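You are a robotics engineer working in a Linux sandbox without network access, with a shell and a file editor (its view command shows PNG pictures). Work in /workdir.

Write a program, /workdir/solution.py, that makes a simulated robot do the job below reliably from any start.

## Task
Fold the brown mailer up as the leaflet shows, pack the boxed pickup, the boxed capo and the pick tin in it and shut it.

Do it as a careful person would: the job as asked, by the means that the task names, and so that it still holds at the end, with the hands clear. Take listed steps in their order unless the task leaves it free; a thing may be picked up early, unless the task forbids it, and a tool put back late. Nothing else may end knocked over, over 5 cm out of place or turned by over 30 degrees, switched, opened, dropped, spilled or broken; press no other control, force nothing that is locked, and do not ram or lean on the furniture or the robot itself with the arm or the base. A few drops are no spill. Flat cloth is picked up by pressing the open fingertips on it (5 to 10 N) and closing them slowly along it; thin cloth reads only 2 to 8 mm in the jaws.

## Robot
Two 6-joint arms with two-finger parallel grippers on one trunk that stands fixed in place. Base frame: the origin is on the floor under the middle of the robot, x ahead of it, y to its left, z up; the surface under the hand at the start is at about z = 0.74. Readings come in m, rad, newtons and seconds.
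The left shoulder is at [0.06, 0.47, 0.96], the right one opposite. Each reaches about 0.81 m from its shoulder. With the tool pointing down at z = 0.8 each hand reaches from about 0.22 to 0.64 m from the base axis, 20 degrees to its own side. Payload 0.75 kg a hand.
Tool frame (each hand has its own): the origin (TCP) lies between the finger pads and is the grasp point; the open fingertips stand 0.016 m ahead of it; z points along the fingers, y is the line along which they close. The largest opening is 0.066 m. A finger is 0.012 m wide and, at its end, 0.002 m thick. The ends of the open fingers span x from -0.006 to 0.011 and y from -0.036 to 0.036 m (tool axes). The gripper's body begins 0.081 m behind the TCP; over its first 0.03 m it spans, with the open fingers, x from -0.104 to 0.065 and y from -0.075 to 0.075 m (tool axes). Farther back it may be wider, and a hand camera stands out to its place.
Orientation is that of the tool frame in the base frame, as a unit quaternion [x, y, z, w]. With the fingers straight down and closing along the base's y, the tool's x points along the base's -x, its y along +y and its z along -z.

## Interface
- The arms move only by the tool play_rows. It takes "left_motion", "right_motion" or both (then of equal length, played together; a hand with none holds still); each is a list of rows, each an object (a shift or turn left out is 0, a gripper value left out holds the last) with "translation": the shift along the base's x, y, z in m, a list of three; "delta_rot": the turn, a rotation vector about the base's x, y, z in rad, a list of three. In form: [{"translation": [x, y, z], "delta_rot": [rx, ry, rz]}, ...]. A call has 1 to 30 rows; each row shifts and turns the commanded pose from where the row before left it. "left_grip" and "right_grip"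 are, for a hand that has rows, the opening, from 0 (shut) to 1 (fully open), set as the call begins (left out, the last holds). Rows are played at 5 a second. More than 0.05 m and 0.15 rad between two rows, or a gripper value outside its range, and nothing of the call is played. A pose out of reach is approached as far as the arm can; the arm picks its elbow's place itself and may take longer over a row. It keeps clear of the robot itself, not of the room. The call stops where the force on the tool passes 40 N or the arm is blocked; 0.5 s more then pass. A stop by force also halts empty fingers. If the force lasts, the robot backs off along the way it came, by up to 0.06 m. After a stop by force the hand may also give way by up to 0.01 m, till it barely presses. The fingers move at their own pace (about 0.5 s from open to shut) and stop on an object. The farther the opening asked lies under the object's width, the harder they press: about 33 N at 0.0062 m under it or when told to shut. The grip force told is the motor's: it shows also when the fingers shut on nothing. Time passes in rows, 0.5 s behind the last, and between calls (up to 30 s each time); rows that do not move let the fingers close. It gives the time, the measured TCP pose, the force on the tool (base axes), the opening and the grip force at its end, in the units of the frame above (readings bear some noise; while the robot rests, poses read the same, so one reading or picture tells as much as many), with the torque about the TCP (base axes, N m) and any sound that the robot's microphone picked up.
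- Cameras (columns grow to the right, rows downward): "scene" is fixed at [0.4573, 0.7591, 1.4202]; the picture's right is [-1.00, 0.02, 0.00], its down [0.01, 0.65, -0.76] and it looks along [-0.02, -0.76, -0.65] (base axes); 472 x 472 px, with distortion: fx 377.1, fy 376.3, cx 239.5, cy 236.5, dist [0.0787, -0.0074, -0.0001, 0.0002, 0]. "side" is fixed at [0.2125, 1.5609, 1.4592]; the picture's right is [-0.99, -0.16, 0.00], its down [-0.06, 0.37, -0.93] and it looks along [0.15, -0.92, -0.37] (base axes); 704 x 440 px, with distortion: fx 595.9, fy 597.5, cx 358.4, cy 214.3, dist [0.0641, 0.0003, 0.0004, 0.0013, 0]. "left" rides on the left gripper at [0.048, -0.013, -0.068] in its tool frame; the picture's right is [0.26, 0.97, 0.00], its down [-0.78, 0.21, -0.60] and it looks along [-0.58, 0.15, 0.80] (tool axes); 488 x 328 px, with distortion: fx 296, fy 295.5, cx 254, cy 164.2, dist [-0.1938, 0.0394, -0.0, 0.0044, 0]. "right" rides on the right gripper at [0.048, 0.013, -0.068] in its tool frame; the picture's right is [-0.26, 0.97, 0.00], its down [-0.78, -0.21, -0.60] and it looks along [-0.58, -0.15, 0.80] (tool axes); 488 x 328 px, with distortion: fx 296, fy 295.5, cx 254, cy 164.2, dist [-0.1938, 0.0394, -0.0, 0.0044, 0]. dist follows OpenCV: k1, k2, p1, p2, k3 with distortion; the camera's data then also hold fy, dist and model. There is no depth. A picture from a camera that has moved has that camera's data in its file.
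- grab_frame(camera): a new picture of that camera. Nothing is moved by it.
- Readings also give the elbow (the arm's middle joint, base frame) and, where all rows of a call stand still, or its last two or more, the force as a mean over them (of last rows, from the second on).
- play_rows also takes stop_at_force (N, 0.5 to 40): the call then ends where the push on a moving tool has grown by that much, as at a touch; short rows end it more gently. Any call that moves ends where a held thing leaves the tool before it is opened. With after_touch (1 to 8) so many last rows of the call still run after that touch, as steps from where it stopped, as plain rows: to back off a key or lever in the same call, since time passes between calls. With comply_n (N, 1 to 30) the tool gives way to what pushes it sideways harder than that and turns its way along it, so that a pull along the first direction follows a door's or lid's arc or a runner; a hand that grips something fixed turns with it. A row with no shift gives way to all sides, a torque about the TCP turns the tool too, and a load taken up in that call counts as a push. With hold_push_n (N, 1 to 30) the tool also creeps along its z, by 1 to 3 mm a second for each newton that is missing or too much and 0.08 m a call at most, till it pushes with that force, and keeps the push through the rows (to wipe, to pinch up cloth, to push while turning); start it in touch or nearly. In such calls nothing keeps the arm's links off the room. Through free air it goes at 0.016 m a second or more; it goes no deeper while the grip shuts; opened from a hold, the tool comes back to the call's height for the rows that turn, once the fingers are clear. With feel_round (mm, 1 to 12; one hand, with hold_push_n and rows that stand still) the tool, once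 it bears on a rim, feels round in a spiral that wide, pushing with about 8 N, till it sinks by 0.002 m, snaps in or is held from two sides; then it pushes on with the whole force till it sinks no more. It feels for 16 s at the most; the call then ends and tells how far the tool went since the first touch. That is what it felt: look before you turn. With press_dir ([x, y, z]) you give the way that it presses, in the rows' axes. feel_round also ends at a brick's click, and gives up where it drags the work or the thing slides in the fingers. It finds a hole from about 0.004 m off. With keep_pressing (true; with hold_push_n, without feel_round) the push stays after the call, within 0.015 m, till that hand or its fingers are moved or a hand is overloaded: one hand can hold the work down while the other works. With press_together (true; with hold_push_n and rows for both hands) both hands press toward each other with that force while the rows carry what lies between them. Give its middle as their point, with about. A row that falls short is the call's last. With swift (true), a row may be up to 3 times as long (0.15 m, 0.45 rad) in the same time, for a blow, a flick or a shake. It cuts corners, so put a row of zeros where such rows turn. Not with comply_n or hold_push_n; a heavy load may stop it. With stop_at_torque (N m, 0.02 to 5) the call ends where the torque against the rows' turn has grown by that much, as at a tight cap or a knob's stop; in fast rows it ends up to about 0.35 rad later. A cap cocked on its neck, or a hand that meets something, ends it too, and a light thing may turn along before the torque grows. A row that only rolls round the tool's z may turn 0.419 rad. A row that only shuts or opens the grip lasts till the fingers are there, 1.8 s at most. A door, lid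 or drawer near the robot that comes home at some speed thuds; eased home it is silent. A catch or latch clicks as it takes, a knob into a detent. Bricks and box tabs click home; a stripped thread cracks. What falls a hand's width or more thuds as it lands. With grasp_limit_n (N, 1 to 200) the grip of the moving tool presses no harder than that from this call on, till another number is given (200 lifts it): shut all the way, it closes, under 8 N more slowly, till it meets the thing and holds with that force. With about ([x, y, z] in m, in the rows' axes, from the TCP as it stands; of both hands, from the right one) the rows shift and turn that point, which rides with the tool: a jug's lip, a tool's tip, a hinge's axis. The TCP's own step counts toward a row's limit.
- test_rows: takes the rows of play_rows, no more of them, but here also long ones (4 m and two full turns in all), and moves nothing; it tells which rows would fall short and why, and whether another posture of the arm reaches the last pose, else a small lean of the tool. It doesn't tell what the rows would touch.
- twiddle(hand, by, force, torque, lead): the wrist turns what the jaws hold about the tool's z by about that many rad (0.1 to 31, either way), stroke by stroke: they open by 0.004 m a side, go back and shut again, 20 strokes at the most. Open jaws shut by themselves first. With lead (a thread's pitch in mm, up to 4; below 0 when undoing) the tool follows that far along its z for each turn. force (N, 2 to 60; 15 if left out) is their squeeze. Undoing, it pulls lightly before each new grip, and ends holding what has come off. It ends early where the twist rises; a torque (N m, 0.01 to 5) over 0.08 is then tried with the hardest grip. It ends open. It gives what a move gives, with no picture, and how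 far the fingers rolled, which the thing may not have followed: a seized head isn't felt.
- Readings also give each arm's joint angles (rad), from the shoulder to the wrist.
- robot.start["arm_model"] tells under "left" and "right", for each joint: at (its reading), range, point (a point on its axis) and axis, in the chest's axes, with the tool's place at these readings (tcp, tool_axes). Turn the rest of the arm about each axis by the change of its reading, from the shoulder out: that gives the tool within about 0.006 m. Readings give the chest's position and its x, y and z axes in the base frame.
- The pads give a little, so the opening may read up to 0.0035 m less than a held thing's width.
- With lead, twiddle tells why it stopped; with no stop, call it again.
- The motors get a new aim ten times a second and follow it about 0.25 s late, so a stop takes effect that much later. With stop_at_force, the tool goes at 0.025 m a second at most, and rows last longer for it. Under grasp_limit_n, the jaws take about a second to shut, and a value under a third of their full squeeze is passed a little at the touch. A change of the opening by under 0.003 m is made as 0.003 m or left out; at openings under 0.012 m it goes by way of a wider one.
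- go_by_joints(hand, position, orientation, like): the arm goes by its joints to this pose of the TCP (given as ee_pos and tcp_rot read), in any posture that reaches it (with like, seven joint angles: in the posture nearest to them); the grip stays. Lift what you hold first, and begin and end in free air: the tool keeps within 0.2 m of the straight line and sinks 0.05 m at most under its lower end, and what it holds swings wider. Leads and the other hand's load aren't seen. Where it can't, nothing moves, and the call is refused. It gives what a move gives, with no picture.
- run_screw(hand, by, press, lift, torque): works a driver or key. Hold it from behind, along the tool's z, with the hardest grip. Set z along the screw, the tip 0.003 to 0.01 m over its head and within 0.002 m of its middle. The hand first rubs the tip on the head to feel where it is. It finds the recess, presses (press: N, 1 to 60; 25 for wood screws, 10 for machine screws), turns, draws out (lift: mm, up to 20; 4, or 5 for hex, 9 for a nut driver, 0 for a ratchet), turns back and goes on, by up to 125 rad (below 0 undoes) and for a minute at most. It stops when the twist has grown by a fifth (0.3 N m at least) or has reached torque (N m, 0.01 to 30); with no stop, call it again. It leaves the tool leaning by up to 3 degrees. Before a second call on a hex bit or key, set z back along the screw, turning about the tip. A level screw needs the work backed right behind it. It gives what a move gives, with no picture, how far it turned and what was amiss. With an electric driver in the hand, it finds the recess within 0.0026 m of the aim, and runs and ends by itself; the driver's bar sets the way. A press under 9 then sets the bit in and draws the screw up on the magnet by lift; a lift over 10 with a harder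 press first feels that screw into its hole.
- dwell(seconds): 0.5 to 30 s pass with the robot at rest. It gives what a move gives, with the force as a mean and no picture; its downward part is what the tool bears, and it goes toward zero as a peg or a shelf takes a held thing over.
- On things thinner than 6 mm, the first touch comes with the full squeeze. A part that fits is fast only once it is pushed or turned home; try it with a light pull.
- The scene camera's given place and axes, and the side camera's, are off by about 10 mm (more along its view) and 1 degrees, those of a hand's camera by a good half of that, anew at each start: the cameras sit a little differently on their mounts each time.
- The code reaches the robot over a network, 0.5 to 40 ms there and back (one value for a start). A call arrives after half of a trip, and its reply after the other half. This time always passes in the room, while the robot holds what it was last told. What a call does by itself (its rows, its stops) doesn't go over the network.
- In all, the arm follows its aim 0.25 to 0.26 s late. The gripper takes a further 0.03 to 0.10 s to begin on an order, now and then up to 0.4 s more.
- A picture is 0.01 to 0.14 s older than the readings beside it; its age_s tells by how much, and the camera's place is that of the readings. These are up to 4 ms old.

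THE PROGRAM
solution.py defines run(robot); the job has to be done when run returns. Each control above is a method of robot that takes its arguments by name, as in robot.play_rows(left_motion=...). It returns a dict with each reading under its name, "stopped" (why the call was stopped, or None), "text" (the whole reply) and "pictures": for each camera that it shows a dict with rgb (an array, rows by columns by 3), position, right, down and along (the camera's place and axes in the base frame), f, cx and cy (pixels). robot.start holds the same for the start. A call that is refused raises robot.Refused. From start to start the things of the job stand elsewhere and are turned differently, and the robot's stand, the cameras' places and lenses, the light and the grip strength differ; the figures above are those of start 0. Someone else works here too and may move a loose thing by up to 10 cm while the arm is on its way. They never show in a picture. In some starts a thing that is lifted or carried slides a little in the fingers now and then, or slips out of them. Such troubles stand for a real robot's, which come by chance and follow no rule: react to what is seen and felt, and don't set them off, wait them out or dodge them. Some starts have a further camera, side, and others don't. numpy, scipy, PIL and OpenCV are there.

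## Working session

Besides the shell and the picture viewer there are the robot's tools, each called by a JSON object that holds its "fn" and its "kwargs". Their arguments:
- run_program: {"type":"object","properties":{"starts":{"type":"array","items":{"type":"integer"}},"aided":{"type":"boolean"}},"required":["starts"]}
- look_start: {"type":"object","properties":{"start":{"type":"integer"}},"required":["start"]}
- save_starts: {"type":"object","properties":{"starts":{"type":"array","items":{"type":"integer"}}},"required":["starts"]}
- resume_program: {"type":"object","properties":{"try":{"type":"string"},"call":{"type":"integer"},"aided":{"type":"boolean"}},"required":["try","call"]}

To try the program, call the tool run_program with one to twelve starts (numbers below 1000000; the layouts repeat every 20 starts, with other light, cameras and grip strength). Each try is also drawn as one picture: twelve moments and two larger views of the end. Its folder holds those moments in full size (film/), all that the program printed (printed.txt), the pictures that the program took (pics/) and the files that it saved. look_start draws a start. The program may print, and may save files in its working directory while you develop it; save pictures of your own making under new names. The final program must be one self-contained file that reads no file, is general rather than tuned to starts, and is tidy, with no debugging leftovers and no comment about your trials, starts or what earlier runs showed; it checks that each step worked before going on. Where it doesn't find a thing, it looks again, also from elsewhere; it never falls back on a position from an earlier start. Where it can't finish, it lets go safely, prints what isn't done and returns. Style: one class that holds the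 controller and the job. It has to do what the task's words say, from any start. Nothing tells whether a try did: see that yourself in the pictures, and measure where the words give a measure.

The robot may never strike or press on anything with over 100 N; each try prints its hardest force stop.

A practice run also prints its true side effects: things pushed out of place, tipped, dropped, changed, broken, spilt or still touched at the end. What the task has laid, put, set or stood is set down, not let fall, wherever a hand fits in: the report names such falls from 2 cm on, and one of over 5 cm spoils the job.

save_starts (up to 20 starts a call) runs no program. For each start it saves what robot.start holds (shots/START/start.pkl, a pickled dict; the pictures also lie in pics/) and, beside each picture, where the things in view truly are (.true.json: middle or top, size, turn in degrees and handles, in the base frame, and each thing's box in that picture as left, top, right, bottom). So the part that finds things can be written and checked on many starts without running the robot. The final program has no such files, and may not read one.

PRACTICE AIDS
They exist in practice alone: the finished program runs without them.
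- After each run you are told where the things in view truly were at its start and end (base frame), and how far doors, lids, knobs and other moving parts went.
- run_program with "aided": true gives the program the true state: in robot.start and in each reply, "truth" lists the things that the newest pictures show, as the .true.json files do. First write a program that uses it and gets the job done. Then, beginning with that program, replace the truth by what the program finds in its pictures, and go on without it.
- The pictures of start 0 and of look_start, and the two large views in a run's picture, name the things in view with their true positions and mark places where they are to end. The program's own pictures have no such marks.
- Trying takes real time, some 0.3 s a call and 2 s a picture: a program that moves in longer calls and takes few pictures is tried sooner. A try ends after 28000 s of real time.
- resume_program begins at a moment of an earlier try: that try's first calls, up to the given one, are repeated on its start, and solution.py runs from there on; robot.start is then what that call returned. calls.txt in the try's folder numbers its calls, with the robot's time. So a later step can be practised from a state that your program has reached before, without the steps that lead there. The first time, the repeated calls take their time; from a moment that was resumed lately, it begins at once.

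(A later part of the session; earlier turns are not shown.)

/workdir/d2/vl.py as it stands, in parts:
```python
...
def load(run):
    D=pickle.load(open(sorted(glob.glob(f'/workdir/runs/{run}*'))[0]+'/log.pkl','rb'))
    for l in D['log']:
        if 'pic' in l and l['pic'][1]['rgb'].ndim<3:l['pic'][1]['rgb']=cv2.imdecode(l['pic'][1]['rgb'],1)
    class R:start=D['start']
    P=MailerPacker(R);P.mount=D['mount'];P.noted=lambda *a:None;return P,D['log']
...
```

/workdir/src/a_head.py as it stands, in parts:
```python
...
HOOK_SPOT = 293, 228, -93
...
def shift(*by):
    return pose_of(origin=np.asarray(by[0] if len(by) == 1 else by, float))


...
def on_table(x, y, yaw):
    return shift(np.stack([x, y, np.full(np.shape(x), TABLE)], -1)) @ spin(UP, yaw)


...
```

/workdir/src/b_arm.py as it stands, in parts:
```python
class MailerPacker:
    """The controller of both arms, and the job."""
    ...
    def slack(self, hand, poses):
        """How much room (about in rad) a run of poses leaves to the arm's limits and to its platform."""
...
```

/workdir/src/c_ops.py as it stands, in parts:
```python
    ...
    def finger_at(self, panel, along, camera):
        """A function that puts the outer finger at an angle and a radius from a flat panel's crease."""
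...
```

```bash
cd /workdir && cat src/b2_see.py; cat d2/devsub.py
```

```text
    # ---- fitting the mailer's shape to pictures

    def view_from(self, hand, pose, picture):
        """A picture of a hand's camera, with all that is needed to fit the mailer to it."""
        other = OTHER[hand]
        return dict(picture, hand=hand, joints=self.joints(hand, pose), key=object(),
                    arm=self.arm_points(other, self.tip(other), self.width(other)))

    def snap(self, hand):
        self.wait(0.5)
        picture = self.call('grab_frame', camera=hand)['pictures'][hand]
        view = self.view_from(hand, camera_of(picture) @ inverse(self.mount[hand]), picture)
        view['brightness'] = brightness_of(view['rgb'])
        dark = view['brightness'] < 0.42
        self.blind[hand] += 0.25 * (dark - self.blind[hand])
        view['fingers'] = cv2.dilate(np.uint8(dark & (self.blind[hand] > 0.75)), np.ones((5, 5))) > 0
        view['warmth'] = np.where(view['fingers'], np.nan, warmth_of(view['rgb']))
        return view

    def camera(self, view, errors, shake=np.zeros(6)):
        """Where a camera truly was, given its arm's errors: six of the joints and six of the mount."""
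        hand = view['hand']
        return self.chain(hand, view['joints'] + errors[:6])[0] @ self.mount[hand] @ nudge(errors[6:] + shake)

    def belief(self):
        """All that is taken to be known, in the form that the fits work on."""
        return {'spot': spot_of(self.box), **{hand: self.errors[hand].copy() for hand in HANDS},
                **{panel: np.array([float(angle)]) for panel, angle in self.folds.items()}}

    def believe(self, state):
        self.seen, self.box = state, on_table(*state['spot'])
        self.folds = {panel: state[panel][0] for panel in PANELS}

    def seen_panels(self, view, state):
        """The poses of all panels, and last of the fingertips, in a camera's axes."""
        hand = view['hand']
        camera = self.camera(view, state[hand], state.get(view['key'], np.zeros(6)))
        panels = inverse(camera) @ on_table(*state['spot']) @ stacked_poses(tuple(state[panel][0] for panel in PANELS))
        return np.vstack([panels, inverse(self.mount[hand] @ nudge(state[hand][6:]))[None]])

    def outline(self, view, state):
        """The edge points that a view should show: panel, place on it, pixel and outward direction in the picture."""
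        poses = self.seen_panels(view, state)
        if 'arm' in view:
            panels, points, along, out = skyline(poses)
        else:
            panels, points, along, out = finger_edges()
            along, out = along @ poses[-1, :3, :3].T, out @ poses[-1, :3, :3].T
        rays = placed(poses, panels, points)
        pixels = project(view, rays)
        normals = unit((project(view, rays + along) - pixels)[:, ::-1] * (1, -1) + 1e-9)
        normals *= np.sign((normals * (project(view, rays + out) - pixels)).sum(1))[:, None]
        keep = np.flatnonzero(in_frame(view, pixels) & (rays[:, 2] > 30))
        if 'arm' in view:
            keep = keep[unhidden(rays[keep], apply(inverse(self.camera(view, state[view['hand']])), view['arm']))]
        return panels[keep], points[keep], pixels[keep], normals[keep]

    def slopes(self, view, state, spreads, panels, points, pixels, normals):
        """How far each edge point moves outward in the picture when an unknown changes by its spread."""
        columns = []
        for name, spread in spreads.items():
            for change in np.diag(spread) / 100:
                moved = pixels
                if name in (view['hand'], view['key'], 'spot', *PANELS):
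                    changed = {**state, name: state.get(name, 0) + change}
                    moved = project(view, placed(self.seen_panels(view, changed), panels, points))
                columns.append(((moved - pixels) * normals).sum(1) * 100)
        return np.array(columns).T

    def fit(self, views, state, spreads, reaches=(24, 14, 8, 5, 4), shake=1):
        """Change the unknowns, each within about its spread, until the edges match the pictures."""
        spreads = {**spreads, **{view['key']: shake * CAMERA_SHAKE for view in views}}
        state = {**{view['key']: np.zeros(6) for view in views}, **state}
        usual = {name: state[name] * (name in ('spot', *PANELS)) for name in spreads}
        scale, ends = np.concatenate(list(spreads.values())), np.cumsum([len(spread) for spread in spreads.values()])
        change = np.concatenate([state[name] - usual[name] for name in spreads]) / scale
        for reach in reaches:
            slopes, gaps = [], []
            for view in views:
                outline = self.outline(view, state)
                gap, _ = find_edges(view['warmth'], *outline[2:], reach)
                slopes.append(self.slopes(view, state, spreads, *(part[~np.isnan(gap)] for part in outline)))
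                gaps.append(gap[~np.isnan(gap)])
            slopes, gaps, step = np.vstack(slopes), np.concatenate(gaps), np.zeros(len(scale))
            for width in np.geomspace(reach, max(reach / 5, 0.8), 6):
                weights = 1 / (1 + ((gaps - slopes @ step) / width) ** 2) ** 2 / (EDGE_NOISE ** 2 + width ** 2)
                knowledge = slopes.T @ (slopes * weights[:, None]) + np.eye(len(scale))
                step = np.linalg.solve(knowledge, slopes.T @ (weights * gaps) - change)
            change += step
            state.update({name: usual[name] + part for name, part in zip(spreads, np.split(change * scale, ends))})
        doubt = np.sqrt(np.diag(np.linalg.inv(knowledge))) * scale
        return state, dict(zip(spreads, np.split(doubt, ends)))

    def on_bare_table(self, view, state, panels, points):
        """Which edge points have the middle of the table behind them."""
        camera = self.camera(view, state[view['hand']])
        rays = placed(self.seen_panels(view, state), panels, points) @ camera[:3, :3].T
        behind = camera[:2, 3] + rays[:, :2] * (camera[2, 3] - TABLE) / np.maximum(-rays[:, 2:], 1)
        return ((behind > BARE_TABLE[0]) & (behind < BARE_TABLE[1])).all(1)

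    def agreement(self, views, state, panel=None, within=2.5):
        """For each edge point that can be seen, of the mailer or of one panel, whether the picture has an edge there."""
        agreed = []
        for view in views:
            panels, points, pixels, normals = self.outline(view, state)
            gap, seen = find_edges(view['warmth'], pixels, normals, int(within) + 1)
            lit = sample(view['brightness'], pixels + 6 * normals) > 0.3
            seen &= (abs(gap) < within) | (lit & self.on_bare_table(view, state, panels, points))
            agreed += list((abs(gap) < within)[seen & (np.isin(panels, BRANCHES[panel]) if panel else True)])
        return np.array(agreed, float)

    def search(self, view, state):
        """The three spots near the believed one at which the mailer's skyline would best part card from table."""
        poses = self.seen_panels(view, state)
        panels, points, _, out = (part[::3] for part in skyline(poses))
        eye, scores = inverse(self.camera(view, state[view['hand']])), []
        pairs = apply(inverse(eye @ on_table(*state['spot'])), np.vstack([placed(poses, panels, points) + far * out for far in (-11, 11)]))
        spots = state['spot'] + grid(-SEARCH_SPAN, SEARCH_SPAN, np.array([12, 12, 3.5]))
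        for some in np.array_split(spots, 60):
            inside, outside = np.split(sample(view['warmth'], project(view, apply(eye @ on_table(*some.T), pairs))), 2, axis=1)
            scores.append(np.nansum(np.clip(inside - outside, -0.07, 0.07) - 0.015, axis=1))
        scores = np.concatenate(scores)
        for _ in range(3):
            best = spots[scores.argmax()]
            scores[(abs(spots - best) < (30, 30, 10)).all(1)] = -np.inf
            yield best

    def scan(self, views, state, panels):
        """The state with the angles for some folds that suit the pictures best."""
        ranges = [np.arange(-3.0, GREATEST_FOLDS.get(panel.split()[-1], 115), 4.5) for panel in panels]
        states = [{**state, **dict(zip(panels, np.transpose([angles])))} for angles in itertools.product(*ranges)]
        return max(states, key=lambda state: (self.agreement(views, state, within=4) - 0.5).sum())

    def recognise(self, views, spreads, unsure=(), shake=1):
        """The state that explains some views, and its doubts; None if there is none."""
        belief = self.belief()
        for spot in itertools.chain([belief['spot']], self.search(views[-1], belief)):
            state, doubt = self.fit(views, {**belief, 'spot': spot}, spreads, shake=shake)
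            for panel in unsure:
                agreed = self.agreement(views, state, panel)
                if len(agreed) > 5 and not mostly(agreed, 5):
                    chain = [panel] + [child for child in unsure if PANELS[child][0] == panel][:1]
                    state, doubt = self.fit(views, self.scan(views, state, chain), spreads, (8, 5, 4))
            if all(mostly(self.agreement([view], state), 30) for view in views):
                return state, doubt
        return None

    # ---- looking

    def would_tell(self, view, state, spreads):
        """What a view would tell about some unknowns, in units of their spreads, and from how many edge points."""
        outline = panels, points, pixels, _ = self.outline(view, state)
        good = (sample(self.blind[view['hand']], pixels) < 0.5) & self.on_bare_table(view, state, panels, points)
        slopes = self.slopes(view, state, {**spreads, view['key']: 2 * CAMERA_SHAKE}, *(part[good] for part in outline))
        told = slopes.T @ slopes / (2 * EDGE_NOISE) ** 2
        return told[:-6, :-6] - told[:-6, -6:] @ np.linalg.solve(told[-6:, -6:] + np.eye(6), told[-6:, :-6]), good.sum()

    def vantages(self, hand, targets, distances, dip=48):
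        """Free poses, drawn by chance, from which a hand's camera looks down at one of some points."""
        obstacles = self.obstacles(hand)
        for _ in range(3000):
            bearing, toward = self.random.uniform(0, 360, 2)
            pose = hand_pose((0, 0, 0), bearing, self.random.uniform(0, 55), toward)
            camera = pose @ self.mount[hand]
            if -camera[2, 2] < cos_sin(dip)[1]:
                continue
            pose[:3, 3] = self.random.choice(targets) - apply(camera, (0, 0, self.random.uniform(*distances)))
            points = apply(pose, gripper_points(OPEN))
            if (points[:, 2].min() > TABLE + 70 and (points[:, :2] @ FREE_SPACE[:, :2].T < FREE_SPACE[:, 2]).all()
                    and (pose @ self.mount[hand])[0, 3] > PLATFORM_EDGE + 35 and self.slack(hand, pose[None]) > 0.1
                    and obstacles.query(self.arm_points(hand, pose, OPEN), distance_upper_bound=45)[0].min() > 40):
                yield pose

    def view(self, hand, spreads, wanted, views, far=False):
        """Take the picture that adds most to what some views tell about the wanted unknowns."""
        state = self.belief()
        known = sum((self.would_tell(view, state, spreads)[0] for view in views), np.eye(sum(map(len, spreads.values()))))
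        weights = np.concatenate([np.full(len(spread), (name in wanted) / len(spread)) for name, spread in spreads.items()])
        card = self.card_points()

        def worth(pose):
            view = self.view_from(hand, pose, self.robot.start['pictures'][hand])
            view['joints'] -= self.errors[hand][:6]
            told, count = self.would_tell(view, state, spreads)
            doubts = np.diag(np.linalg.inv(known + told))
            way = abs(view['joints'] - self.read_joints(hand)) @ (1, 1, 1, 0.4, 0.4, 0.3)
            return (1.5 if far else 0.7) * np.log(1 + min(count, 300 if far else 130)) - weights @ np.log(doubts) - way / 5

        poses = list(itertools.islice(self.vantages(hand, (card + card.mean(0)) / 2, (340, 470) if far else (210, 380)), 40))
        if not poses:
            raise Trouble(f'the {hand} hand has no room to look from')
        self.travel(hand, max(poses, key=worth), grip=OPEN)
        return self.snap(hand)

    def look(self, hand, steady=False):
        """Find where the mailer lies and how its panels stand; if it has lain steady, it should be near where it was."""
        before, views, lost, unsure = spot_of(self.box), [], False, [panel for panel in PANELS if panel in self.unsure]
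        for _ in range(6):
            spreads = {'spot': SPOT_SPREAD / (3 if steady else 1), **self.fold_spreads(unsure)}
            view = self.view(hand, spreads, ('spot', *unsure), views, lost)
            views, doubt, lost = self.take_in(view, views, spreads, unsure)
            if doubt and (doubt['spot'] < (2.2, 2.2, 1)).all() and all(
                    doubt[panel] < 4 and mostly(self.agreement(views, self.seen, panel), 5) for panel in unsure):
                break
        if not views:
            raise Trouble('the mailer is not to be seen')
        self.unsure.clear()
        if steady and not self.lies_at(before, SPOT_SPREAD):
            self.look(hand)

    def see_lid(self, hand):
        """Look whether the lid has stayed down, or has sprung back with its flap out."""
        self.folds.update(lid=55, tuck=56)
        spreads, views = {'spot': SPOT_SPREAD, 'lid': np.array([8.0]), 'tuck': np.array([8.0])}, []
        for _ in range(2):
            views.append(self.view(hand, spreads, ('spot', 'lid'), views))
        states = [self.fit(views, {**self.belief(), 'lid': np.array([lid]), 'tuck': np.array([tuck])}, spreads)[0]
                  for lid, tuck in ((90.0, 90.0), (58.0, 56.0), (42.0, 56.0))]
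        scores = [agreed.sum() / max(len(agreed), 60) + 0.1 * (state['lid'][0] > 80)
                  for state in states for agreed in [self.agreement(views, state)]]
        self.noted(views, (states[np.argmax(scores)], {'spot': np.zeros(3), 'lid': [0], 'tuck': [0]}), ('lid', 'tuck'))  #DEV
        if max(scores) < 0.7:
            raise Trouble('the lid is not to be seen')
        self.believe(states[np.argmax(scores)])
        self.unsure.clear()

    def take_in(self, view, views, spreads, unsure):
        """Fit a new view together with earlier ones, else alone; gives the views now believed, their doubts, and if it is lost."""
        for some in ([views + [view]] if views else []) + [[view]]:
            found = self.recognise(some, spreads, unsure)
            self.noted(some, found, unsure)  #DEV
            if found and (len(some) > len(views) or len(views) < 2 or not self.lies_at(found[0]['spot'], (15, 15, 5))):
                self.believe(found[0])
                return some, found[1], False
        return views, None, not found

    def fold_spreads(self, unsure):
        """How far the panels may stand from their believed angles; those that were worked on may stand anyhow."""
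        numbers = {number for panel, angle in self.folds.items() if abs(angle) > 4 or panel in unsure for number in BRANCHES[panel]}
        walled = self.folds['left inner'] > 45
        return {panel: np.array([12.0 if panel in unsure else 2.5 if walled else 5.0]) for number, panel in enumerate(PANELS)
< truncated lines 243-282 >
...ew], state), 20) for view in views):
            return False
        self.believe(state)
        self.table_tint = np.nanmedian([self.tint_around(view, state) for view in views if view['hand'] == 'right'], 0)
        for hand in HANDS:
            self.errors[hand] = state[hand]
            self.resume(hand, self.sent[hand])
        return True

    def tint_around(self, view, state):
        _, _, pixels, normals = self.outline(view, state)
        return [np.nanmedian(sample(layer + 0 * view['warmth'], pixels + 8 * normals)) for layer in np.moveaxis(tint_of(view['rgb']), -1, 0)]

    # ---- seeing the goods

    def tinted(self, view, tint, within):
        """The pixels of the right camera's picture that have a tint."""
        off = np.linalg.norm(tint_of(view['rgb']) - self.table_tint - tint, axis=-1)
        return cv2.medianBlur(np.uint8((off < within) & ~view['fingers']), 3)

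    def pixels_of(self, view, points):
        return project(view, apply(inverse(self.camera(view, self.errors[view['hand']])), points))

    def share_of(self, view, mask, points):
        """The share of those points that a view can show which lie in a mask."""
        pixels = self.pixels_of(view, points)
        shown = sample(1.0 * view['fingers'], pixels) < 0.5
        return (sample(1.0 * mask, pixels[shown]) > 0.5).sum() / max(shown.sum(), 1)

    def fit_block(self, view, hull, size):
        """The pose of a block that best fills a convex outline in a picture, and how many mm the outline is off."""
        camera = self.camera(view, self.errors['right'])
        lens = np.array([[view['f'], 0, view['cx']], [0, view['fy'], view['cy']], [0, 0, 1]])
        rays = np.c_[cv2.undistortPoints(hull.astype(float), lens, view['dist'])[:, 0], np.ones(len(hull))] @ camera[:3, :3].T
        eye, top = camera[:3, 3], TABLE + BOARD + size[2]
        ways = np.array(cos_sin(np.arange(0, 360, 10)))

        def reach(rays):
            """How far what lies along some rays extends each way, at the height of the block's top."""
            return ((eye[:2] + rays[:, :2] * (eye[2] - top) / np.maximum(-rays[:, 2:], 0.01)) @ ways).max(0)

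        def gaps(spot):
            gaps = reach(apply(shift(BOARD * UP) @ on_table(*spot), BLOCK * size) - eye) - seen
            return gaps - np.clip(gaps.mean(), -2, 4)

        seen = reach(rays)
        middle = ways @ seen / 18
        best = least_squares(gaps, min(((*middle, yaw) for yaw in range(0, 180, 15)), key=lambda spot: gaps(spot).std()), loss='soft_l1')
        return shift(BOARD * UP) @ on_table(*best.x), abs(best.fun).mean()

    def good_in(self, view, name, tolerance):
        """The pose and the size of one of the goods, which may also lie on its side, if a view shows it."""
        (length, width, height), (tint, within), _ = GOODS[name]
        mask, found = self.tinted(view, tint, within), []
        for hull in hulls_of(mask):
            for size, handicap in (((length, width, height), 0), ((length, height, width), 1.2)):
                pose, off = self.fit_block(view, hull, size)
                around = apply(pose, (BLOCK * np.add(size, (44, 44, 0)))[(BLOCK[:, 2] > 0) & (abs(BLOCK[:, :2]).max(1) > 0.4)])
                if off + handicap < tolerance and np.hypot(*pose[:2, 3]) < 800 and self.share_of(view, mask, around) < 0.2:
                    found.append((off + handicap, pose, size))
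        self.noted_good(view, name, found)  #DEV
        return min(found, key=lambda one: one[0])[1:] if found else None

    def peer(self, points, distances):
        """Take a steep picture with the right camera that shows as many of some points as can be."""
        card, picture = self.box @ stacked_poses(tuple(self.folds.values())), self.robot.start['pictures']['right']

        def worth(pose):
            eye = inverse(pose @ self.mount['right'] @ nudge(self.errors['right'][6:]))
            rays = apply(eye, points)
            hidden = cv2.dilate(self.blind['right'], np.ones((25, 25)))
            shown = (sample(hidden, project(picture, rays)) < 0.5) & in_frame(picture, project(picture, rays), 20)
            way = abs(self.joints('right', pose) - self.read_joints('right')) @ (1, 1, 1, 0.4, 0.4, 0.3)
            return 20 * (shown & ~on_card(eye @ card, rays, 0.98)).mean() - 2 * eye[2, 2] - way / 2

        middle = points.mean(0) + self.random.normal(0, 25, (50, 3))
        for dip, farther in ((55, 1), (46, 1.15), (38, 1.4)):
            poses = list(itertools.islice(self.vantages('right', middle, np.multiply(distances, farther), dip), 60))
            if len(poses) > 4:
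                self.travel('right', max(poses, key=worth), grip=OPEN)
                return self.snap('right')
        raise Trouble('the right hand has no room to look from')

    def find_good(self, name, last=None):
        """Look for one of the goods from near where it was last seen, else all over the table."""
        areas = iter(GOODS_AREAS)
        for _ in range(12):
            if last:
                last, before = self.good_in(self.peer(apply(last[0], BLOCK * np.add(last[1], (20, 20, 0))), (180, 250)), name, 3.2), last
                if last and np.linalg.norm((last[0] - before[0])[:3, 3]) < 25:
                    return last
            elif area := next(areas, None):
                last = self.good_in(self.peer(apply(on_table(*area, 0), BLOCK * (200, 200, 0)), (300, 430)), name, 6)
        raise Trouble(f'the {name} is not to be seen')

    def lies_packed(self, name):
        """Whether one of the goods shows at its place in the mailer, where shade deepens its tint."""
        size, (tint, within), x = GOODS[name]
        top = apply(self.box @ shift(x, 0, CARD) @ spin(UP, 90), (BLOCK * size * (0.6, 0.6, 1))[BLOCK[:, 2] > 0])
        for _ in range(3):
            view = self.peer(top, (200, 300))
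            self.noted_good(view, name, [])  #DEV
            mask = np.max([self.tinted(view, np.multiply(tint, deeper), within) for deeper in (1, 1.35, 1.7)], 0)
            if self.share_of(view, cv2.dilate(mask, np.ones((15, 15))), top) > 0.5:
                return True
        return False


import time, glob, pickle, sys, traceback
np.set_printoptions(precision=1, suppress=True, linewidth=200)
SHORT = {'front wall': 'front', 'back wall': 'back', 'lid': 'lid', 'tuck flap': 'tuck'}
for _s in HANDS:
    SHORT.update({f'{_s} {a}': f'{_s} {b}' for a, b in (('front ear', 'front ear'), ('back ear', 'back ear'), ('lid wing', 'wing'),
                  ('outer wall', 'outer'), ('wall top', 'top'), ('inner wall', 'inner'))})
def brief(n): return ''.join(w[0] for w in n.split()).upper() if ' ' in n else n[0].upper()
class Dev(MailerPacker):
    def begin(s):
        s.log = []; s.n = 0; s.truth = {}; s.now = {}; s.line = []; s.take(s.robot.start)
    def take(s, r):
        for t in r.get('truth') or []:
            s.truth[t['name']] = t
            if 'now' in t and t['name'][13:] in SHORT: s.now[SHORT[t['name'][13:]]] = t['now']
    def call(s, control, **k):
        r = super().call(control, **k); s.n += 1; s.take(r)
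        e = {a: b for a, b in r.items() if a not in ('pictures', 'text')}
        e.update(control=control, goal=dict(s.goal), box=s.box, folds=dict(s.folds), n=s.n, errors=dict(s.errors), sent=dict(s.sent), where=[f.name for f in traceback.extract_stack()[:-1] if 'solution' in f.filename][1:])
        if control == 'grab_frame': e['pic'] = (k['camera'], dict(r['pictures'][k['camera']], rgb=cv2.imencode('.png', r['pictures'][k['camera']]['rgb'])[1]))
        for w in ('click', 'thud', 'crack'):
            if w in r.get('text', ''): print('SOUND', s.n, [l for l in r['text'].split('\n') if w in l][0][-90:])
        s.log.append(e); return r
    gauge = np.eye(4)
    def true_box(s, g=1):
        m = s.truth.get('brown mailer')
        if not m: return s.box
        return (s.gauge if g else np.eye(4)) @ on_table(m['centre'][0] * 1000, m['centre'][1] * 1000, m['yaw'])
    def trace(s, hand):
        p = apply(inverse(s.box), s.tip(hand)[:3, 3]); s.line.append(f'{p[2]:.1f}/{s.width(hand):.0f}')
    def peek(s, tag, *cams):
        if s.line: print('   ', ' '.join(s.line[i] for i in range(len(s.line)) if i % 3 == 0 or i == len(s.line) - 1)); s.line = []
        old = getattr(s, 'old', {})
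        for c in cams:
            s.call('grab_frame', camera=c); s.log[-1]['tag'] = tag
        m = s.truth.get('brown mailer', {'tilt': 0}); d = spot_of(inverse(s.box) @ s.true_box())
        t = ' '.join(f'{brief(k)}={v:.0f}' for k, v in s.now.items() if abs(v - old.get(k, 0)) > 1.5)
        s.old = dict(s.now)
        h = ''.join(f" w{s.width(c):.1f} e{(s.box[:3,:3].T @ (s.tip(c) - s.goal[c])[:3, 3]).round()}" for c in cams if c in HANDS)
        print(f"{s.n} {tag}: box{d.round()}{' tilt%d' % m['tilt'] if m['tilt'] else ''} {t}{h}")
    def locate(s, tag='at', *cams):
        s.peek(tag, *(cams or ['scene'])); s.box = s.true_box(); s.folds.update(s.now)
    def true_spot(s): return spot_of(s.true_box()) if 'brown mailer' in s.truth else np.zeros(3)
    def noted(s, views, found, unsure=()):
        v = views[-1]; st = found[0] if found else s.belief()
        s.log[-1].setdefault('noted', []).append(dict(belief=s.belief(), state={k: x for k, x in st.items() if isinstance(k, str)}, shake=st.get(v['key']), ok=bool(found), n=len(views), unsure=unsure, arm=v['arm'].astype(np.float32), now=dict(s.now), true=s.true_spot()))
        if not found: print(s.n, 'LOST', v['hand'], len(views), s.true_spot() - st['spot']); return
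        a = s.agreement([v], st); d = found[1]
        print(f"{s.n} look {v['hand'][0]}{len(views)} {len(a)}:{a.mean():.2f} e{st['spot'] - s.true_spot()} d{d['spot'].max():.1f}", ' '.join(f"{brief(p)}={st[p][0]:.0f}({s.now.get(p, 0):.0f})~{d[p][0]:.0f}" for p in PANELS if p in d and (p in unsure or abs(st[p][0] - s.now.get(p, 0)) > 6)))
    def noted_good(s, view, name, found):
        t = s.truth.get(name); s.log[-1]['good'] = name, found
        if t and found:
            off, pose, size = min(found, key=lambda one: one[0]); e = spot_of(inverse(s.gauge) @ pose) - (t['centre'][0] * 1000, t['centre'][1] * 1000, t['yaw']); e[2] = (e[2] + 90) % 180 - 90
            print(s.n, 'good', name, len(found), f'off {off:.1f} z {pose[2, 3]:.0f}', size, 'e', e)
        elif t: print(s.n, 'no fit', name, 'in box', spot_of(inverse(s.true_box(0)) @ on_table(t['centre'][0] * 1000, t['centre'][1] * 1000, t['yaw'])), t['centre'][2], t['tilt'])
    def calibrated(s, views, fingers, state, doubt, shakes):
        k = np.r_[[57.3] * 6, 1, 1, 1, [57.3] * 3]
        s.gauge = on_table(*state['spot']) @ inverse(s.true_box(0))
        print('CAL', state['spot'] - spot_of(s.true_box(0)), 'shakes', np.round(shakes).astype(int), 'agree', min(s.agreement([v], state).mean() for v in views).round(2), [f'{len(a)}:{a.mean():.2f}' for v in fingers for a in [s.agreement([v], state)]])
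        for v in fingers: print('   ', v['hand'], state[v['hand']] * k)
    def look(s, hand, steady=False):
        unsure = set(s.unsure)
        try: super().look(hand, steady); lost = False
        except Trouble as e:
            if not (HELP and s.truth and 'seen' in str(e)): raise
            lost = True; s.unsure.clear()
        if not s.truth: return
        now = dict(s.now)
        for h in HANDS:
            if s.folds[h + ' inner'] < 45: now[h + ' top'] = now.get(h + ' top', 0) + now.get(h + ' inner', 0); now[h + ' inner'] = 0
        now['floor'] = s.truth['brown mailer']['tilt'] if now.get('back', 0) > 20 else 0
        bad = {p: round(now[p]) for p in now if abs(now[p] - s.folds[p]) > (12 if p in unsure else 22) and not (p == 'floor' and now[p] < 12)}
        if lost or bad or (now['floor'] < 3 and not s.lies_at(s.true_spot(), (8, 8, 3))):
            for p in (print, say): p('WRONG', s.n, lost, bad, {p: round(s.folds[p]) for p in bad}, (spot_of(s.box) - s.true_spot()).round())
            if HELP: s.box = s.true_box(); s.folds.update(bad)
    def find_good(s, name, last=None):
        try: found = super().find_good(name, last)
        except Trouble:
            if not (HELP and s.truth): raise
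            found = None
        t = s.truth.get(name)
        if t:
            true = s.gauge @ shift(BOARD * UP) @ on_table(t['centre'][0] * 1000, t['centre'][1] * 1000, t['yaw'])
            if not found or np.linalg.norm((found[0] - true)[:2, 3]) > 10:
                for p in (print, say): p('WRONG', s.n, name, found and spot_of(found[0]) - spot_of(true))
                if HELP: found = true, GOODS[name][0]
        return found
    def fault(s, kind):
        m = [t for t in s.start0.get('truth') or [] if t['name'] == 'brown mailer']
        key = m and tuple(round(c * 1000) for c in m[0]['centre'][:2])
        if key and kind in INJECT.get(key, ()) and kind not in s.__dict__.setdefault('injected', set()):
            s.injected.add(kind); print('INJECT', kind, s.n); return True
    def press_lid(s, hand):
        if s.fault('tuck'): s.move(hand, shift(12 * UP) @ s.goal[hand], step=4); s.move(hand, grip=OPEN, least=4)
        return super().press_lid(hand)
    def latch(s, hand, pose):
        if s.fault(hand + ' roll'): s.move(hand, pose, grip=16, least=3); raise Trouble('injected')
        return super().latch(hand, pose)
    def troubled(s, e):
        for p in (print, say): p('TROUBLE', s.n, e, [f.name for f in traceback.extract_tb(e.__traceback__)][1:5])
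        s.peek('trouble', 'scene', 'left', 'right')
    def check(s, name):
        s.wait(.5)
        pickle.dump({k: v for k, v in s.__dict__.items() if k not in ('robot', 'log')}, open(f'ck_{name}.pkl', 'wb'))
        print('CHECK', name, s.n, f"t={s.reading['clock']:.0f}", spot_of(s.box).round(), ' '.join(f'{brief(k)}={v:.0f}' for k, v in s.now.items() if abs(v) > 1.5))
def run(robot):
    global print, say
    out = open('out.txt', 'w'); say = print; print = functools.partial(say, file=out, flush=True)
    d = Dev.__new__(Dev); todo = None; ck = RESUME and pickle.load(open(glob.glob(f'/workdir/runs/{RESUME[0]}*/ck_{RESUME[1]}.pkl')[0], 'rb'))
    if ck:
        d.__dict__.update(dict(unsure=set(), picked=None, adrift=set())); d.__dict__.update(ck); d.robot = robot; d.log = []; robot.start = dict(robot.start, pictures=d.start0['pictures'])
    else:
        d.__init__(robot); d.begin(); d.start0 = robot.start
        for h in HANDS: d.go_home(h)
    done = ''
    try:
        for i, (what, step) in enumerate(d.steps().items()):
            if (ck and i <= RESUME[1]) or i > UNTIL: continue
            if not d.succeeds(what, step): break
            d.check(i); done = what
        if UNTIL > 16: d.clear_hands(); d.peek('end', 'scene')
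    finally:
        say('last done:', done, f'cpu {time.process_time():.0f}')
        pickle.dump(dict(log=d.log, mount=d.mount, start=d.start0), open('log.pkl', 'wb'))
INJECT = {}; HELP = False; RESUME = None; UNTIL = 99
```

```bash
cd /workdir && sed -n 240,285p src/b2_see.py; d=$(ls -d runs/073_start700*); sed -n '/CHECK 2 /,/CHECK 4 /p' $d/out.txt | cut -c1-220; cat tmp/h1.py | head -30
```

```text
        numbers = {number for panel, angle in self.folds.items() if abs(angle) > 4 or panel in unsure for number in BRANCHES[panel]}
        walled = self.folds['left inner'] > 45
        return {panel: np.array([12.0 if panel in unsure else 2.5 if walled else 5.0]) for number, panel in enumerate(PANELS)
                if number in (BRANCHES['lid'] if walled else numbers) and 'inner' not in panel}

    def calibrate(self, count):
        """Learn the errors of the arms and their cameras from many views of the flat blank."""
        spreads = {'spot': np.array([20, 20, 6.0]), **dict.fromkeys(HANDS, ARM_ERRORS)}
        for _ in range(3):
            views, fingers = [], []
            for hand in HANDS:
                own = []
                for _ in range(count + 5):
                    view = self.view(hand, spreads, [hand], views + own, far=not own)
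                    found = self.recognise([view], {'spot': spreads['spot']}, shake=12)
                    self.noted([view], found)  #DEV
                    if found:
                        view['floor'] = self.seen_panels(view, found[0])[0]
                        own.append(view)
                        self.believe(found[0])
                    if len(own) == count:
                        break
                else:
                    raise Trouble('the blank is not to be seen')
                views += own
                fingers.append(dict(own[0], key=object(), warmth=-0.2 * np.median([view['brightness'] for view in own], 0)))
                del fingers[-1]['arm']
                self.park(hand)
            if self.reconcile(views, fingers, spreads):
                return
        raise Trouble('the views of the blank do not agree')

    def reconcile(self, views, fingers, spreads):
        """Fit the arms' errors to views that each have been fitted alone; tells whether all of them then agree."""
        state = self.belief()
        for view in views:
            off = inverse(self.camera(view, state[view['hand']] * (np.arange(12) < 6))) @ self.box @ inverse(view['floor'])
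            state[view['key']] = np.r_[off[:3, 3], turn_between(np.eye(4), off)] - state[view['hand']][6:]
        state, _ = self.fit(views, state, spreads, (6, 8, 5))
        state, doubt = self.fit(views + fingers, state, spreads, (12, 8, 5, 3))
        shakes = [np.linalg.norm(state[view['key']] / CAMERA_SHAKE) for view in views]
        self.calibrated(views, fingers, state, doubt, shakes)  #DEV
        if max(shakes) > 9 or not all(mostly(self.agreement([view], state), 20) for view in views):
            return False
        self.believe(state)
        self.table_tint = np.nanmedian([self.tint_around(view, state) for view in views if view['hand'] == 'right'], 0)
CHECK 2 277 t=443 [ 287.  207. -109.] RBE=94 LBE=90
282 pinch: box[-4. -2. -1.] LBE=93 w1.9 e[-4. -1.  1.]
290 look r1 197:0.95 e[-0.5 -0.2  0.3] d1.2 
298 look l1 138:0.96 e[ 0.1 -0.2  0.4] d1.6 
314 look l1 152:0.87 e[-1.1 -1.7  0.7] d1.3 
    slid0.9 10:4/49/3.6 18:8/49/2.9 26:11/49/3.0 33:16/49/2.8 38:22/49/2.1
347 caught: box[ 0.  1. -1.] LT=4 LBE=90 w65.6 e[-1. -1.  2.]
Trouble in creasing the left side wall: the arm was stopped: stopped in row 9 (left hand): the force on the tool passed its limit at 40 N (the readings are from after the stop); the commanded pose is now the measured one
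TROUBLE 351 the arm was stopped: stopped in row 9 (left hand): the force on the tool passed its limit at 40 N (the readings are from after the stop); the commanded pose is now the measured one ['left_hook', 'fold_up', 'f
354 trouble: box[ 3.  3. -2.] LT=6 LI=20 w57.0 e[0. 0. 0.] w0.0 e[0. 0. 0.]
369 look l1 111:1.00 e[ 0.7 -0.1  0.3] d1.1 LT=24(6)~1
383 look l1 187:0.87 e[-0.4 -0.4  0.6] d1.3 LT=25(6)~1
389 up: box[-0.  0. -1.] LO=10 LT=21 LI=48 w54.3 e[-4.  0. -1.]
391 top: box[-0.  0. -1.] LO=-0 LI=154 w54.0 e[-2.  0. -1.]
394 free: box[-0.  0. -1.] LT=9 LI=91 w54.0 e[ 1. -0. -1.]
398 look l1 164:0.74 e[1.7 7.1 0.5] d1.2 LT=99(9)~1
CHECK 3 401 t=633 [290. 220. -94.] RBE=93 LT=9 LI=91 LBE=90
414 look r1 109:0.91 e[ 0.6 -0.4  0.3] d1.3 LT=99(9)~5
    slid2.6 10:4/48/2.9 18:6/48/2.1 26:11/48/2.6 33:17/48/2.9 40:27/48/2.1
448 caught: box[-0.  0. -0.] RT=7 w65.9 e[ 1. -0. -1.]
453 up: box[0. 1. 1.] RO=14 RT=44 RI=16 w54.3 e[ 3.  3. -2.]
455 top: box[0. 1. 1.] RO=-0 RT=156 RI=14 w54.0 e[2. 4. 1.]
458 free: box[0. 2. 1.] RT=92 RI=5 w54.0 e[ 2.  1. -0.]
462 look r1 211:0.98 e[-1.9 -0.3  0.2] d1.2 LT=99(9)~5 RT=97(92)~1
CHECK 4 465 t=732 [290. 212. -93.] RBE=93 RT=92 RI=5 LT=9 LI=90 LBE=90
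import sys,glob;sys.path.insert(0,'d2')
from vl import *
import pickle
def series(run,hand):
    D=pickle.load(open(glob.glob(f'runs/{run}*')[0]+'/log.pkl','rb'));L=D['log']
    class R:start=D['start']
    P=MailerPacker(R);now={};out=[];cur=[]
    for l in L:
        for t in l.get('truth') or []:
            if 'now' in t:now[t['name'][13:]]=t['now']
        w=l['where']
        if f'{hand}_hook' in w and 'close_lightly' in w:
            P.reading=l;P.errors=l['errors'];tip=inverse(l['box'])@P.tip(hand);g=inverse(l['box'])@l['goal'][hand];wd=P.width(hand)
            f=[apply(tip,(0,s*wd/2,0)) for s in(-1,1)];f=max(f,key=lambda p:abs(p[0]))
            tilt=np.degrees(np.arcsin(tip[0,2]))*SIDE[hand]
            cur.append((l['n'],abs(f[0])-172.6,f[2],tilt,wd,l[hand+'_gripper_force'],now.get(hand+' outer wall',0),now.get(hand+' wall top',0),now.get(hand+' inner wall',0)))
        elif cur:out.append(np.array(cur));cur=[]
    return out
if __name__=='__main__':
  for a in sys.argv[1:]:
    run,hand=a.split(':')
    for S in series(run,hand):
        print(a,' '.join(f'[z{z:.0f} r{np.hypot(x,z):.0f} w{w:.0f} f{f:.1f} {o:.0f},{t:.0f},{i:.0f}]' for n,x,z,tl,w,f,o,t,i in S[-13:]))
```

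```bash
cd /workdir && for d in runs/07[123]_start*; do echo -n "$(basename $d) "; awk '/CHECK 2 /{p=1} /CHECK 4 /{p=0} p' $d/out.txt | grep -B1 -A1 'caught:' | grep -v '^--' | awk '/slid/{printf "[%s %s ", $1, $NF} /caught/{for(i=1;i<=NF;i++) if($i ~ /^[LR][OTI]=/) printf "%s ", $i; printf "-> "} / up:/{for(i=1;i<=NF;i++) if($i ~ /^[LR][OTI]=/) printf "%s ", $i; printf "] "}'; echo; done | cut -c1-230
```

```text
071_start400 LT=8 LI=2 -> LO=13 LT=46 LI=16 ] RT=7 RI=4 -> RO=13 RT=44 RI=21 ] 
071_start402 LT=5 LI=3 -> LO=10 LT=44 LI=20 ] -> RI=4 RT=12 -> -> 
071_start406 LI=7 LT=10 -> LO=9 LI=24 LT=42 ] RI=3 RT=9 -> 
071_start416 LT=6 LI=4 -> LO=14 LT=40 LI=20 ] RI=4 RT=8 -> RI=20 RT=42 RO=14 ] 
071_start503 LT=8 LI=4 -> LO=13 LT=41 LI=20 ] -> RT=8 -> -> -> 
071_start505 LT=9 LI=3 -> LO=7 LT=52 LI=17 ] RT=12 RI=14 -> RO=9 RT=36 RI=34 ] 
071_start507 LT=10 LI=5 -> LO=11 LT=44 LI=19 ] RI=5 RT=7 -> RI=22 RT=42 RO=11 ] 
071_start510 LT=8 LI=5 -> LO=10 LT=45 LI=22 ] RI=10 RT=7 -> RI=36 RO=11 RT=32 ] 
071_start511 -> LT=9 LI=3 -> LO=12 LT=46 LI=17 ] RT=9 RI=20 -> RO=7 RT=27 RI=50 ] 
071_start513 -> LI=4 LT=7 -> -> RT=10 RI=2 -> RO=10 RT=44 RI=17 ] 
071_start518 LT=9 LI=5 -> LO=12 LT=43 LI=22 ] RI=27 -> RI=64 RO=7 RT=11 ] 
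071_start519 LT=10 LI=6 -> LO=8 LT=50 LI=23 ] RT=10 RI=9 -> RO=8 RT=44 RI=28 ] 
072_start402 -> LT=10 LI=5 -> LO=11 LT=42 LI=20 ] RT=7 -> RO=10 RI=16 RT=49 ] 
072_start406 LT=4 -> LO=10 LI=28 LT=39 ] RI=2 RT=4 -> ] RI=3 RT=7 -> RO=4 RI=23 RT=44 ] 
072_start511 LT=4 LI=2 -> LO=11 LT=47 LI=18 ] RT=6 -> RT=2 RI=84 ] 
072_start518 LT=4 -> LO=12 LT=47 LI=17 ] RI=3 RT=7 -> RI=18 RO=11 RT=44 ] 
072_start519 LT=6 -> LO=10 LT=51 LI=16 ] RT=6 RI=2 -> RO=8 RT=44 RI=20 ] 
072_start604 LT=6 -> LO=12 LT=46 LI=17 ] RI=2 RT=5 -> RI=18 RO=12 RT=42 ] 
072_start605 LT=3 -> LO=12 LT=45 LI=18 ] RT=4 -> ] RT=8 -> RO=11 RT=51 RI=12 ] 
072_start607 LT=5 -> -> LO=14 LT=44 LI=16 ] RT=5 -> 
072_start609 LI=2 LT=6 -> LO=12 LI=17 LT=45 ] RI=2 RT=5 -> RO=12 RI=18 RT=46 ] 
072_start610 LT=6 LI=2 -> LO=10 LT=47 LI=18 ] RI=4 RT=8 -> RI=19 RT=48 RO=9 ] 
072_start613 -> -> -> -> LT=4 LI=2 -> -> LO=14 LT=43 LI=16 ] RT=5 -> ] RT=7 -> RO=12 RT=41 RI=17 ] 
072_start614 LT=4 -> ] LT=8 -> LT=60 LI=13 LO=7 ] -> -> -> RT=4 -> ] RT=7 RI=2 -> ] 
073_start511 [slid3.0 38:22/48/1.8 LT=4 LI=2 -> LO=12 LT=45 LI=19 ] [slid-1.8 38:24/56/2.4 RT=6 -> RO=9 RT=49 RI=12 ] 
073_start519 [slid2.4 38:22/51/1.8 LT=4 -> LO=9 LT=45 LI=22 ] [slid-1.4 40:25/59/1.5 RT=7 RI=5 -> RO=10 RT=44 RI=22 ] 
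073_start605 [slid-0.2 40:24/57/2.0 LT=6 LI=4 -> LO=12 LT=45 LI=20 ] [slid0.4 38:25/51/2.2 RT=6 -> ] [slid1.5 36:22/47/1.7 -> RO=10 RT=49 RI=12 ] 
073_start610 [slid1.2 40:23/52/1.8 LT=5 -> LO=10 LT=45 LI=20 ] [slid-1.4 38:23/53/1.6 RI=5 RT=6 -> RI=24 RT=42 RO=9 ] 
073_start614 [slid1.3 40:26/52/2.1 LT=7 -> LT=57 LI=14 LO=8 ] [slid-0.9 38:22/54/2.4 RT=5 RI=4 -> RO=7 RT=43 RI=24 ] 
073_start700 [slid0.9 38:22/49/2.1 LT=4 -> [slid2.6 40:27/48/2.1 RT=7 -> RO=14 RT=44 RI=16 ] 
073_start701 [slid-1.0 36:-1/49/0.1 -> [slid0.6 40:24/48/2.2 LT=7 LI=5 -> LO=13 LT=42 LI=21 ] [slid-0.2 38:22/53/1.8 RT=4 RI=2 -> RO=13 RT=42 RI=18 ] 
073_start703 [slid3.3 40:24/51/2.0 LT=5 LI=2 -> LO=11 LT=48 LI=18 ] [slid1.7 38:25/49/1.6 RT=6 RI=2 -> RO=10 RT=49 RI=17 ] 
073_start707 [slid1.8 40:25/53/2.1 LT=6 -> LO=10 LT=50 LI=16 ] [slid0.4 38:25/52/2.4 RI=2 RT=6 -> RI=17 RT=48 RO=10 ] 
073_start708 [slid2.2 40:25/50/1.7 LT=6 LI=2 -> LO=10 LT=47 LI=17 ] [slid4.0 36:15/43/2.7 -> ] [slid2.3 36:-0/40/0.1 -> [slid3.8 36:19/40/2.8 RI=5 RT=4 -> RI=30 RT=33 RO=9 ] 
073_start712 [slid0.9 40:24/54/2.2 LT=6 LI=2 -> LO=12 LT=47 LI=17 ] [slid-0.1 38:23/51/2.4 RT=5 RI=3 -> RO=9 RT=41 RI=21 ] 
073_start717 [slid2.4 40:25/49/1.9 LT=6 LI=3 -> LO=8 LT=54 LI=17 ] [slid-0.1 38:24/50/2.1 RI=3 RT=6 -> RI=22 RT=42 RO=9 ] 
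```

```bash
cd /workdir && ls -d src_bak* && grep -n "tilt, deep\|def fold_flat\|EDGE_TILT =" src_bak*/*.py | cut -c1-200; cat d2/vl.py | head -12; ls runs | tail -30 | tr '\n' ' '; tail -3 runs/073_start712*/calls.txt; grep -c grab_frame runs/073_start712*/calls.txt; grep CHECK runs/073_start712*/out.txt | cut -c1-30
```

```text
src_bak1
src_bak2
src_bak3
src_bak4
src_bak5
src_bak6
src_bak7
src_bak1/c_ops.py:130:    def fold_flat(self, hand, panel, along, length, camera, top, lean, seconds, force=3):
src_bak2/c_ops.py:135:    def fold_flat(self, hand, panel, along, length, camera, top, lean, seconds, force=3):
src_bak3/c_ops.py:145:    def fold_flat(self, hand, panel, along, length, camera, top, lean, seconds):
src_bak4/c_ops.py:150:    def fold_flat(self, hand, panel, along, length, camera, top, lean, seconds):
src_bak5/c_ops.py:154:    def fold_flat(self, hand, panel, along, length, camera, top, lean, seconds):
src_bak5/c_ops.py:156:        tilt, deep, width = (8, 39, 54) if 'top' in panel else (24, 21, 36)
src_bak6/a_head.py:25:EDGE_TILT = 7
src_bak6/c_ops.py:161:    def fold_flat(self, hand, panel, along, length, camera, top, lean, seconds):
src_bak6/c_ops.py:163:        tilt, deep, width = (8, 29, 54) if 'top' in panel else (24, 21, 36)
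src_bak7/a_head.py:25:EDGE_TILT = 7
src_bak7/c_ops.py:161:    def fold_flat(self, hand, panel, along, length, camera, top, lean, seconds):
src_bak7/c_ops.py:163:        tilt, deep, width = (8, 29, 54) if 'top' in panel else (24, 21, 36)
import sys,pickle,glob,numpy as np,time
G={};exec(''.join(open(f).read() for f in sorted(glob.glob('/workdir/src/*.py'),key=lambda f:(f.split('/')[-1][0],f.split('/')[-1][1]!='_',f))),G);globals().update(G)
np.set_printoptions(precision=1,suppress=True,linewidth=200)
def brief(n): return ''.join(w[0] for w in n.split()).upper() if ' ' in n else n[0].upper()
def load(run):
    D=pickle.load(open(sorted(glob.glob(f'/workdir/runs/{run}*'))[0]+'/log.pkl','rb'))
    for l in D['log']:
        if 'pic' in l and l['pic'][1]['rgb'].ndim<3:l['pic'][1]['rgb']=cv2.imdecode(l['pic'][1]['rgb'],1)
    class R:start=D['start']
    P=MailerPacker(R);P.mount=D['mount'];P.noted=lambda *a:None;return P,D['log']
def restore(P,L,i):
    """view of log entry i, with P set to the moment before it"""
071_start507 071_start510 071_start511 071_start513 071_start518 071_start519 072_start402 072_start406 072_start511 072_start518 072_start519 072_start604 072_start605 072_start607 072_start609 072_start610 072_start613 072_start614 073_start511 073_start519 073_start605 073_start610 073_start614 073_start700 073_start701 073_start703 073_start707 073_start708 073_start712 073_start717 1071 1704.2 s go_by_joints
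1072 1704.9 s play_rows
1073 1704.9 s grab_frame
186
CHECK 0 160 t=263 [ 279.  202.
CHECK 1 221 t=359 [ 279.  199.
CHECK 2 279 t=457 [ 281.  203.
CHECK 3 363 t=579 [292. 219. -
CHECK 4 428 t=685 [295. 228. -
CHECK 5 485 t=792 [369. 159.  
CHECK 6 520 t=846 [387. 130.  
CHECK 7 543 t=900 [321. 182. -
CHECK 8 642 t=1037 [399. 154. 
CHECK 9 669 t=1088 [441. 109. 
CHECK 10 754 t=1200 [ 432.  11
CHECK 11 815 t=1296 [354.  86.
CHECK 12 859 t=1362 [355.  87.
CHECK 13 903 t=1430 [355.  89.
CHECK 14 948 t=1517 [383. 130.
CHECK 15 974 t=1557 [383. 130.
CHECK 16 1013 t=1620 [384. 129
CHECK 17 1062 t=1690 [385. 130
```

```bash
cd /workdir && cat > tmp/r1.py <<'E'
import sys,glob;sys.path.insert(0,'d2')
from vl import *
import pickle
D=pickle.load(open(glob.glob('runs/073_start700*')[0]+'/log.pkl','rb'))
class R:start=D['start']
P=MailerPacker(R)
for hand,cam in (('left',90),('right',-90)):
  for tilt in (8,16,24,30):
    out=[]
    for a in (8,25,45,66,82):
        sl=[]
        for d in itertools.product((-12,12),(-12,12),(-4,4)):
            P.box=on_table(*np.add(HOOK_SPOT,d));f=P.finger_at(hand+' top',(0,0),cam)
            sl.append(P.slack(hand,(f(a,74,tilt,50)@shift(0,0,10))[None]))
        out.append(min(sl))
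    print(hand,tilt,np.round(out,2).tolist())
E
python tmp/r1.py; ls -la --time-style=full-iso runs/073_start*/out.txt | awk '{print $7,$9}'; grep -h cpu runs/073_start*/printed.txt
```

```text
left 8 [0.12, 0.12, 0.12, 0.17, 0.2]
left 16 [0.12, 0.12, 0.12, 0.16, 0.18]
left 24 [0.12, 0.12, 0.12, 0.13, 0.16]
left 30 [0.12, 0.12, 0.12, 0.12, 0.14]
right 8 [-0.01, -0.01, 0.1, 0.17, 0.15]
right 16 [-0.02, -0.02, 0.08, 0.16, 0.18]
right 24 [-0.03, -0.02, 0.06, 0.13, 0.16]
right 30 [-0.04, -0.03, 0.03, 0.11, 0.14]
02:32:08.268079839 runs/073_start511/out.txt
02:29:17.080072619 runs/073_start519/out.txt
02:47:34.276118897 runs/073_start605/out.txt
02:37:33.068093539 runs/073_start610/out.txt
02:32:49.644081585 runs/073_start614/out.txt
03:05:17.836163756 runs/073_start700/out.txt
02:32:16.492080186 runs/073_start701/out.txt
02:33:59.852084546 runs/073_start703/out.txt
02:28:03.808069528 runs/073_start707/out.txt
02:33:29.292083257 runs/073_start708/out.txt
02:30:59.948076958 runs/073_start712/out.txt
02:28:46.944071348 runs/073_start717/out.txt
last done: shutting the lid cpu 79
last done: shutting the lid cpu 59
last done: folding the right wing cpu 78
last done: shutting the lid cpu 102
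last done: shutting the lid cpu 58
last done: shutting the lid cpu 75
last done: shutting the lid cpu 61
last done: shutting the lid cpu 57
last done: shutting the lid cpu 55
last done: shutting the lid cpu 62
last done: shutting the lid cpu 56
last done: shutting the lid cpu 55
```

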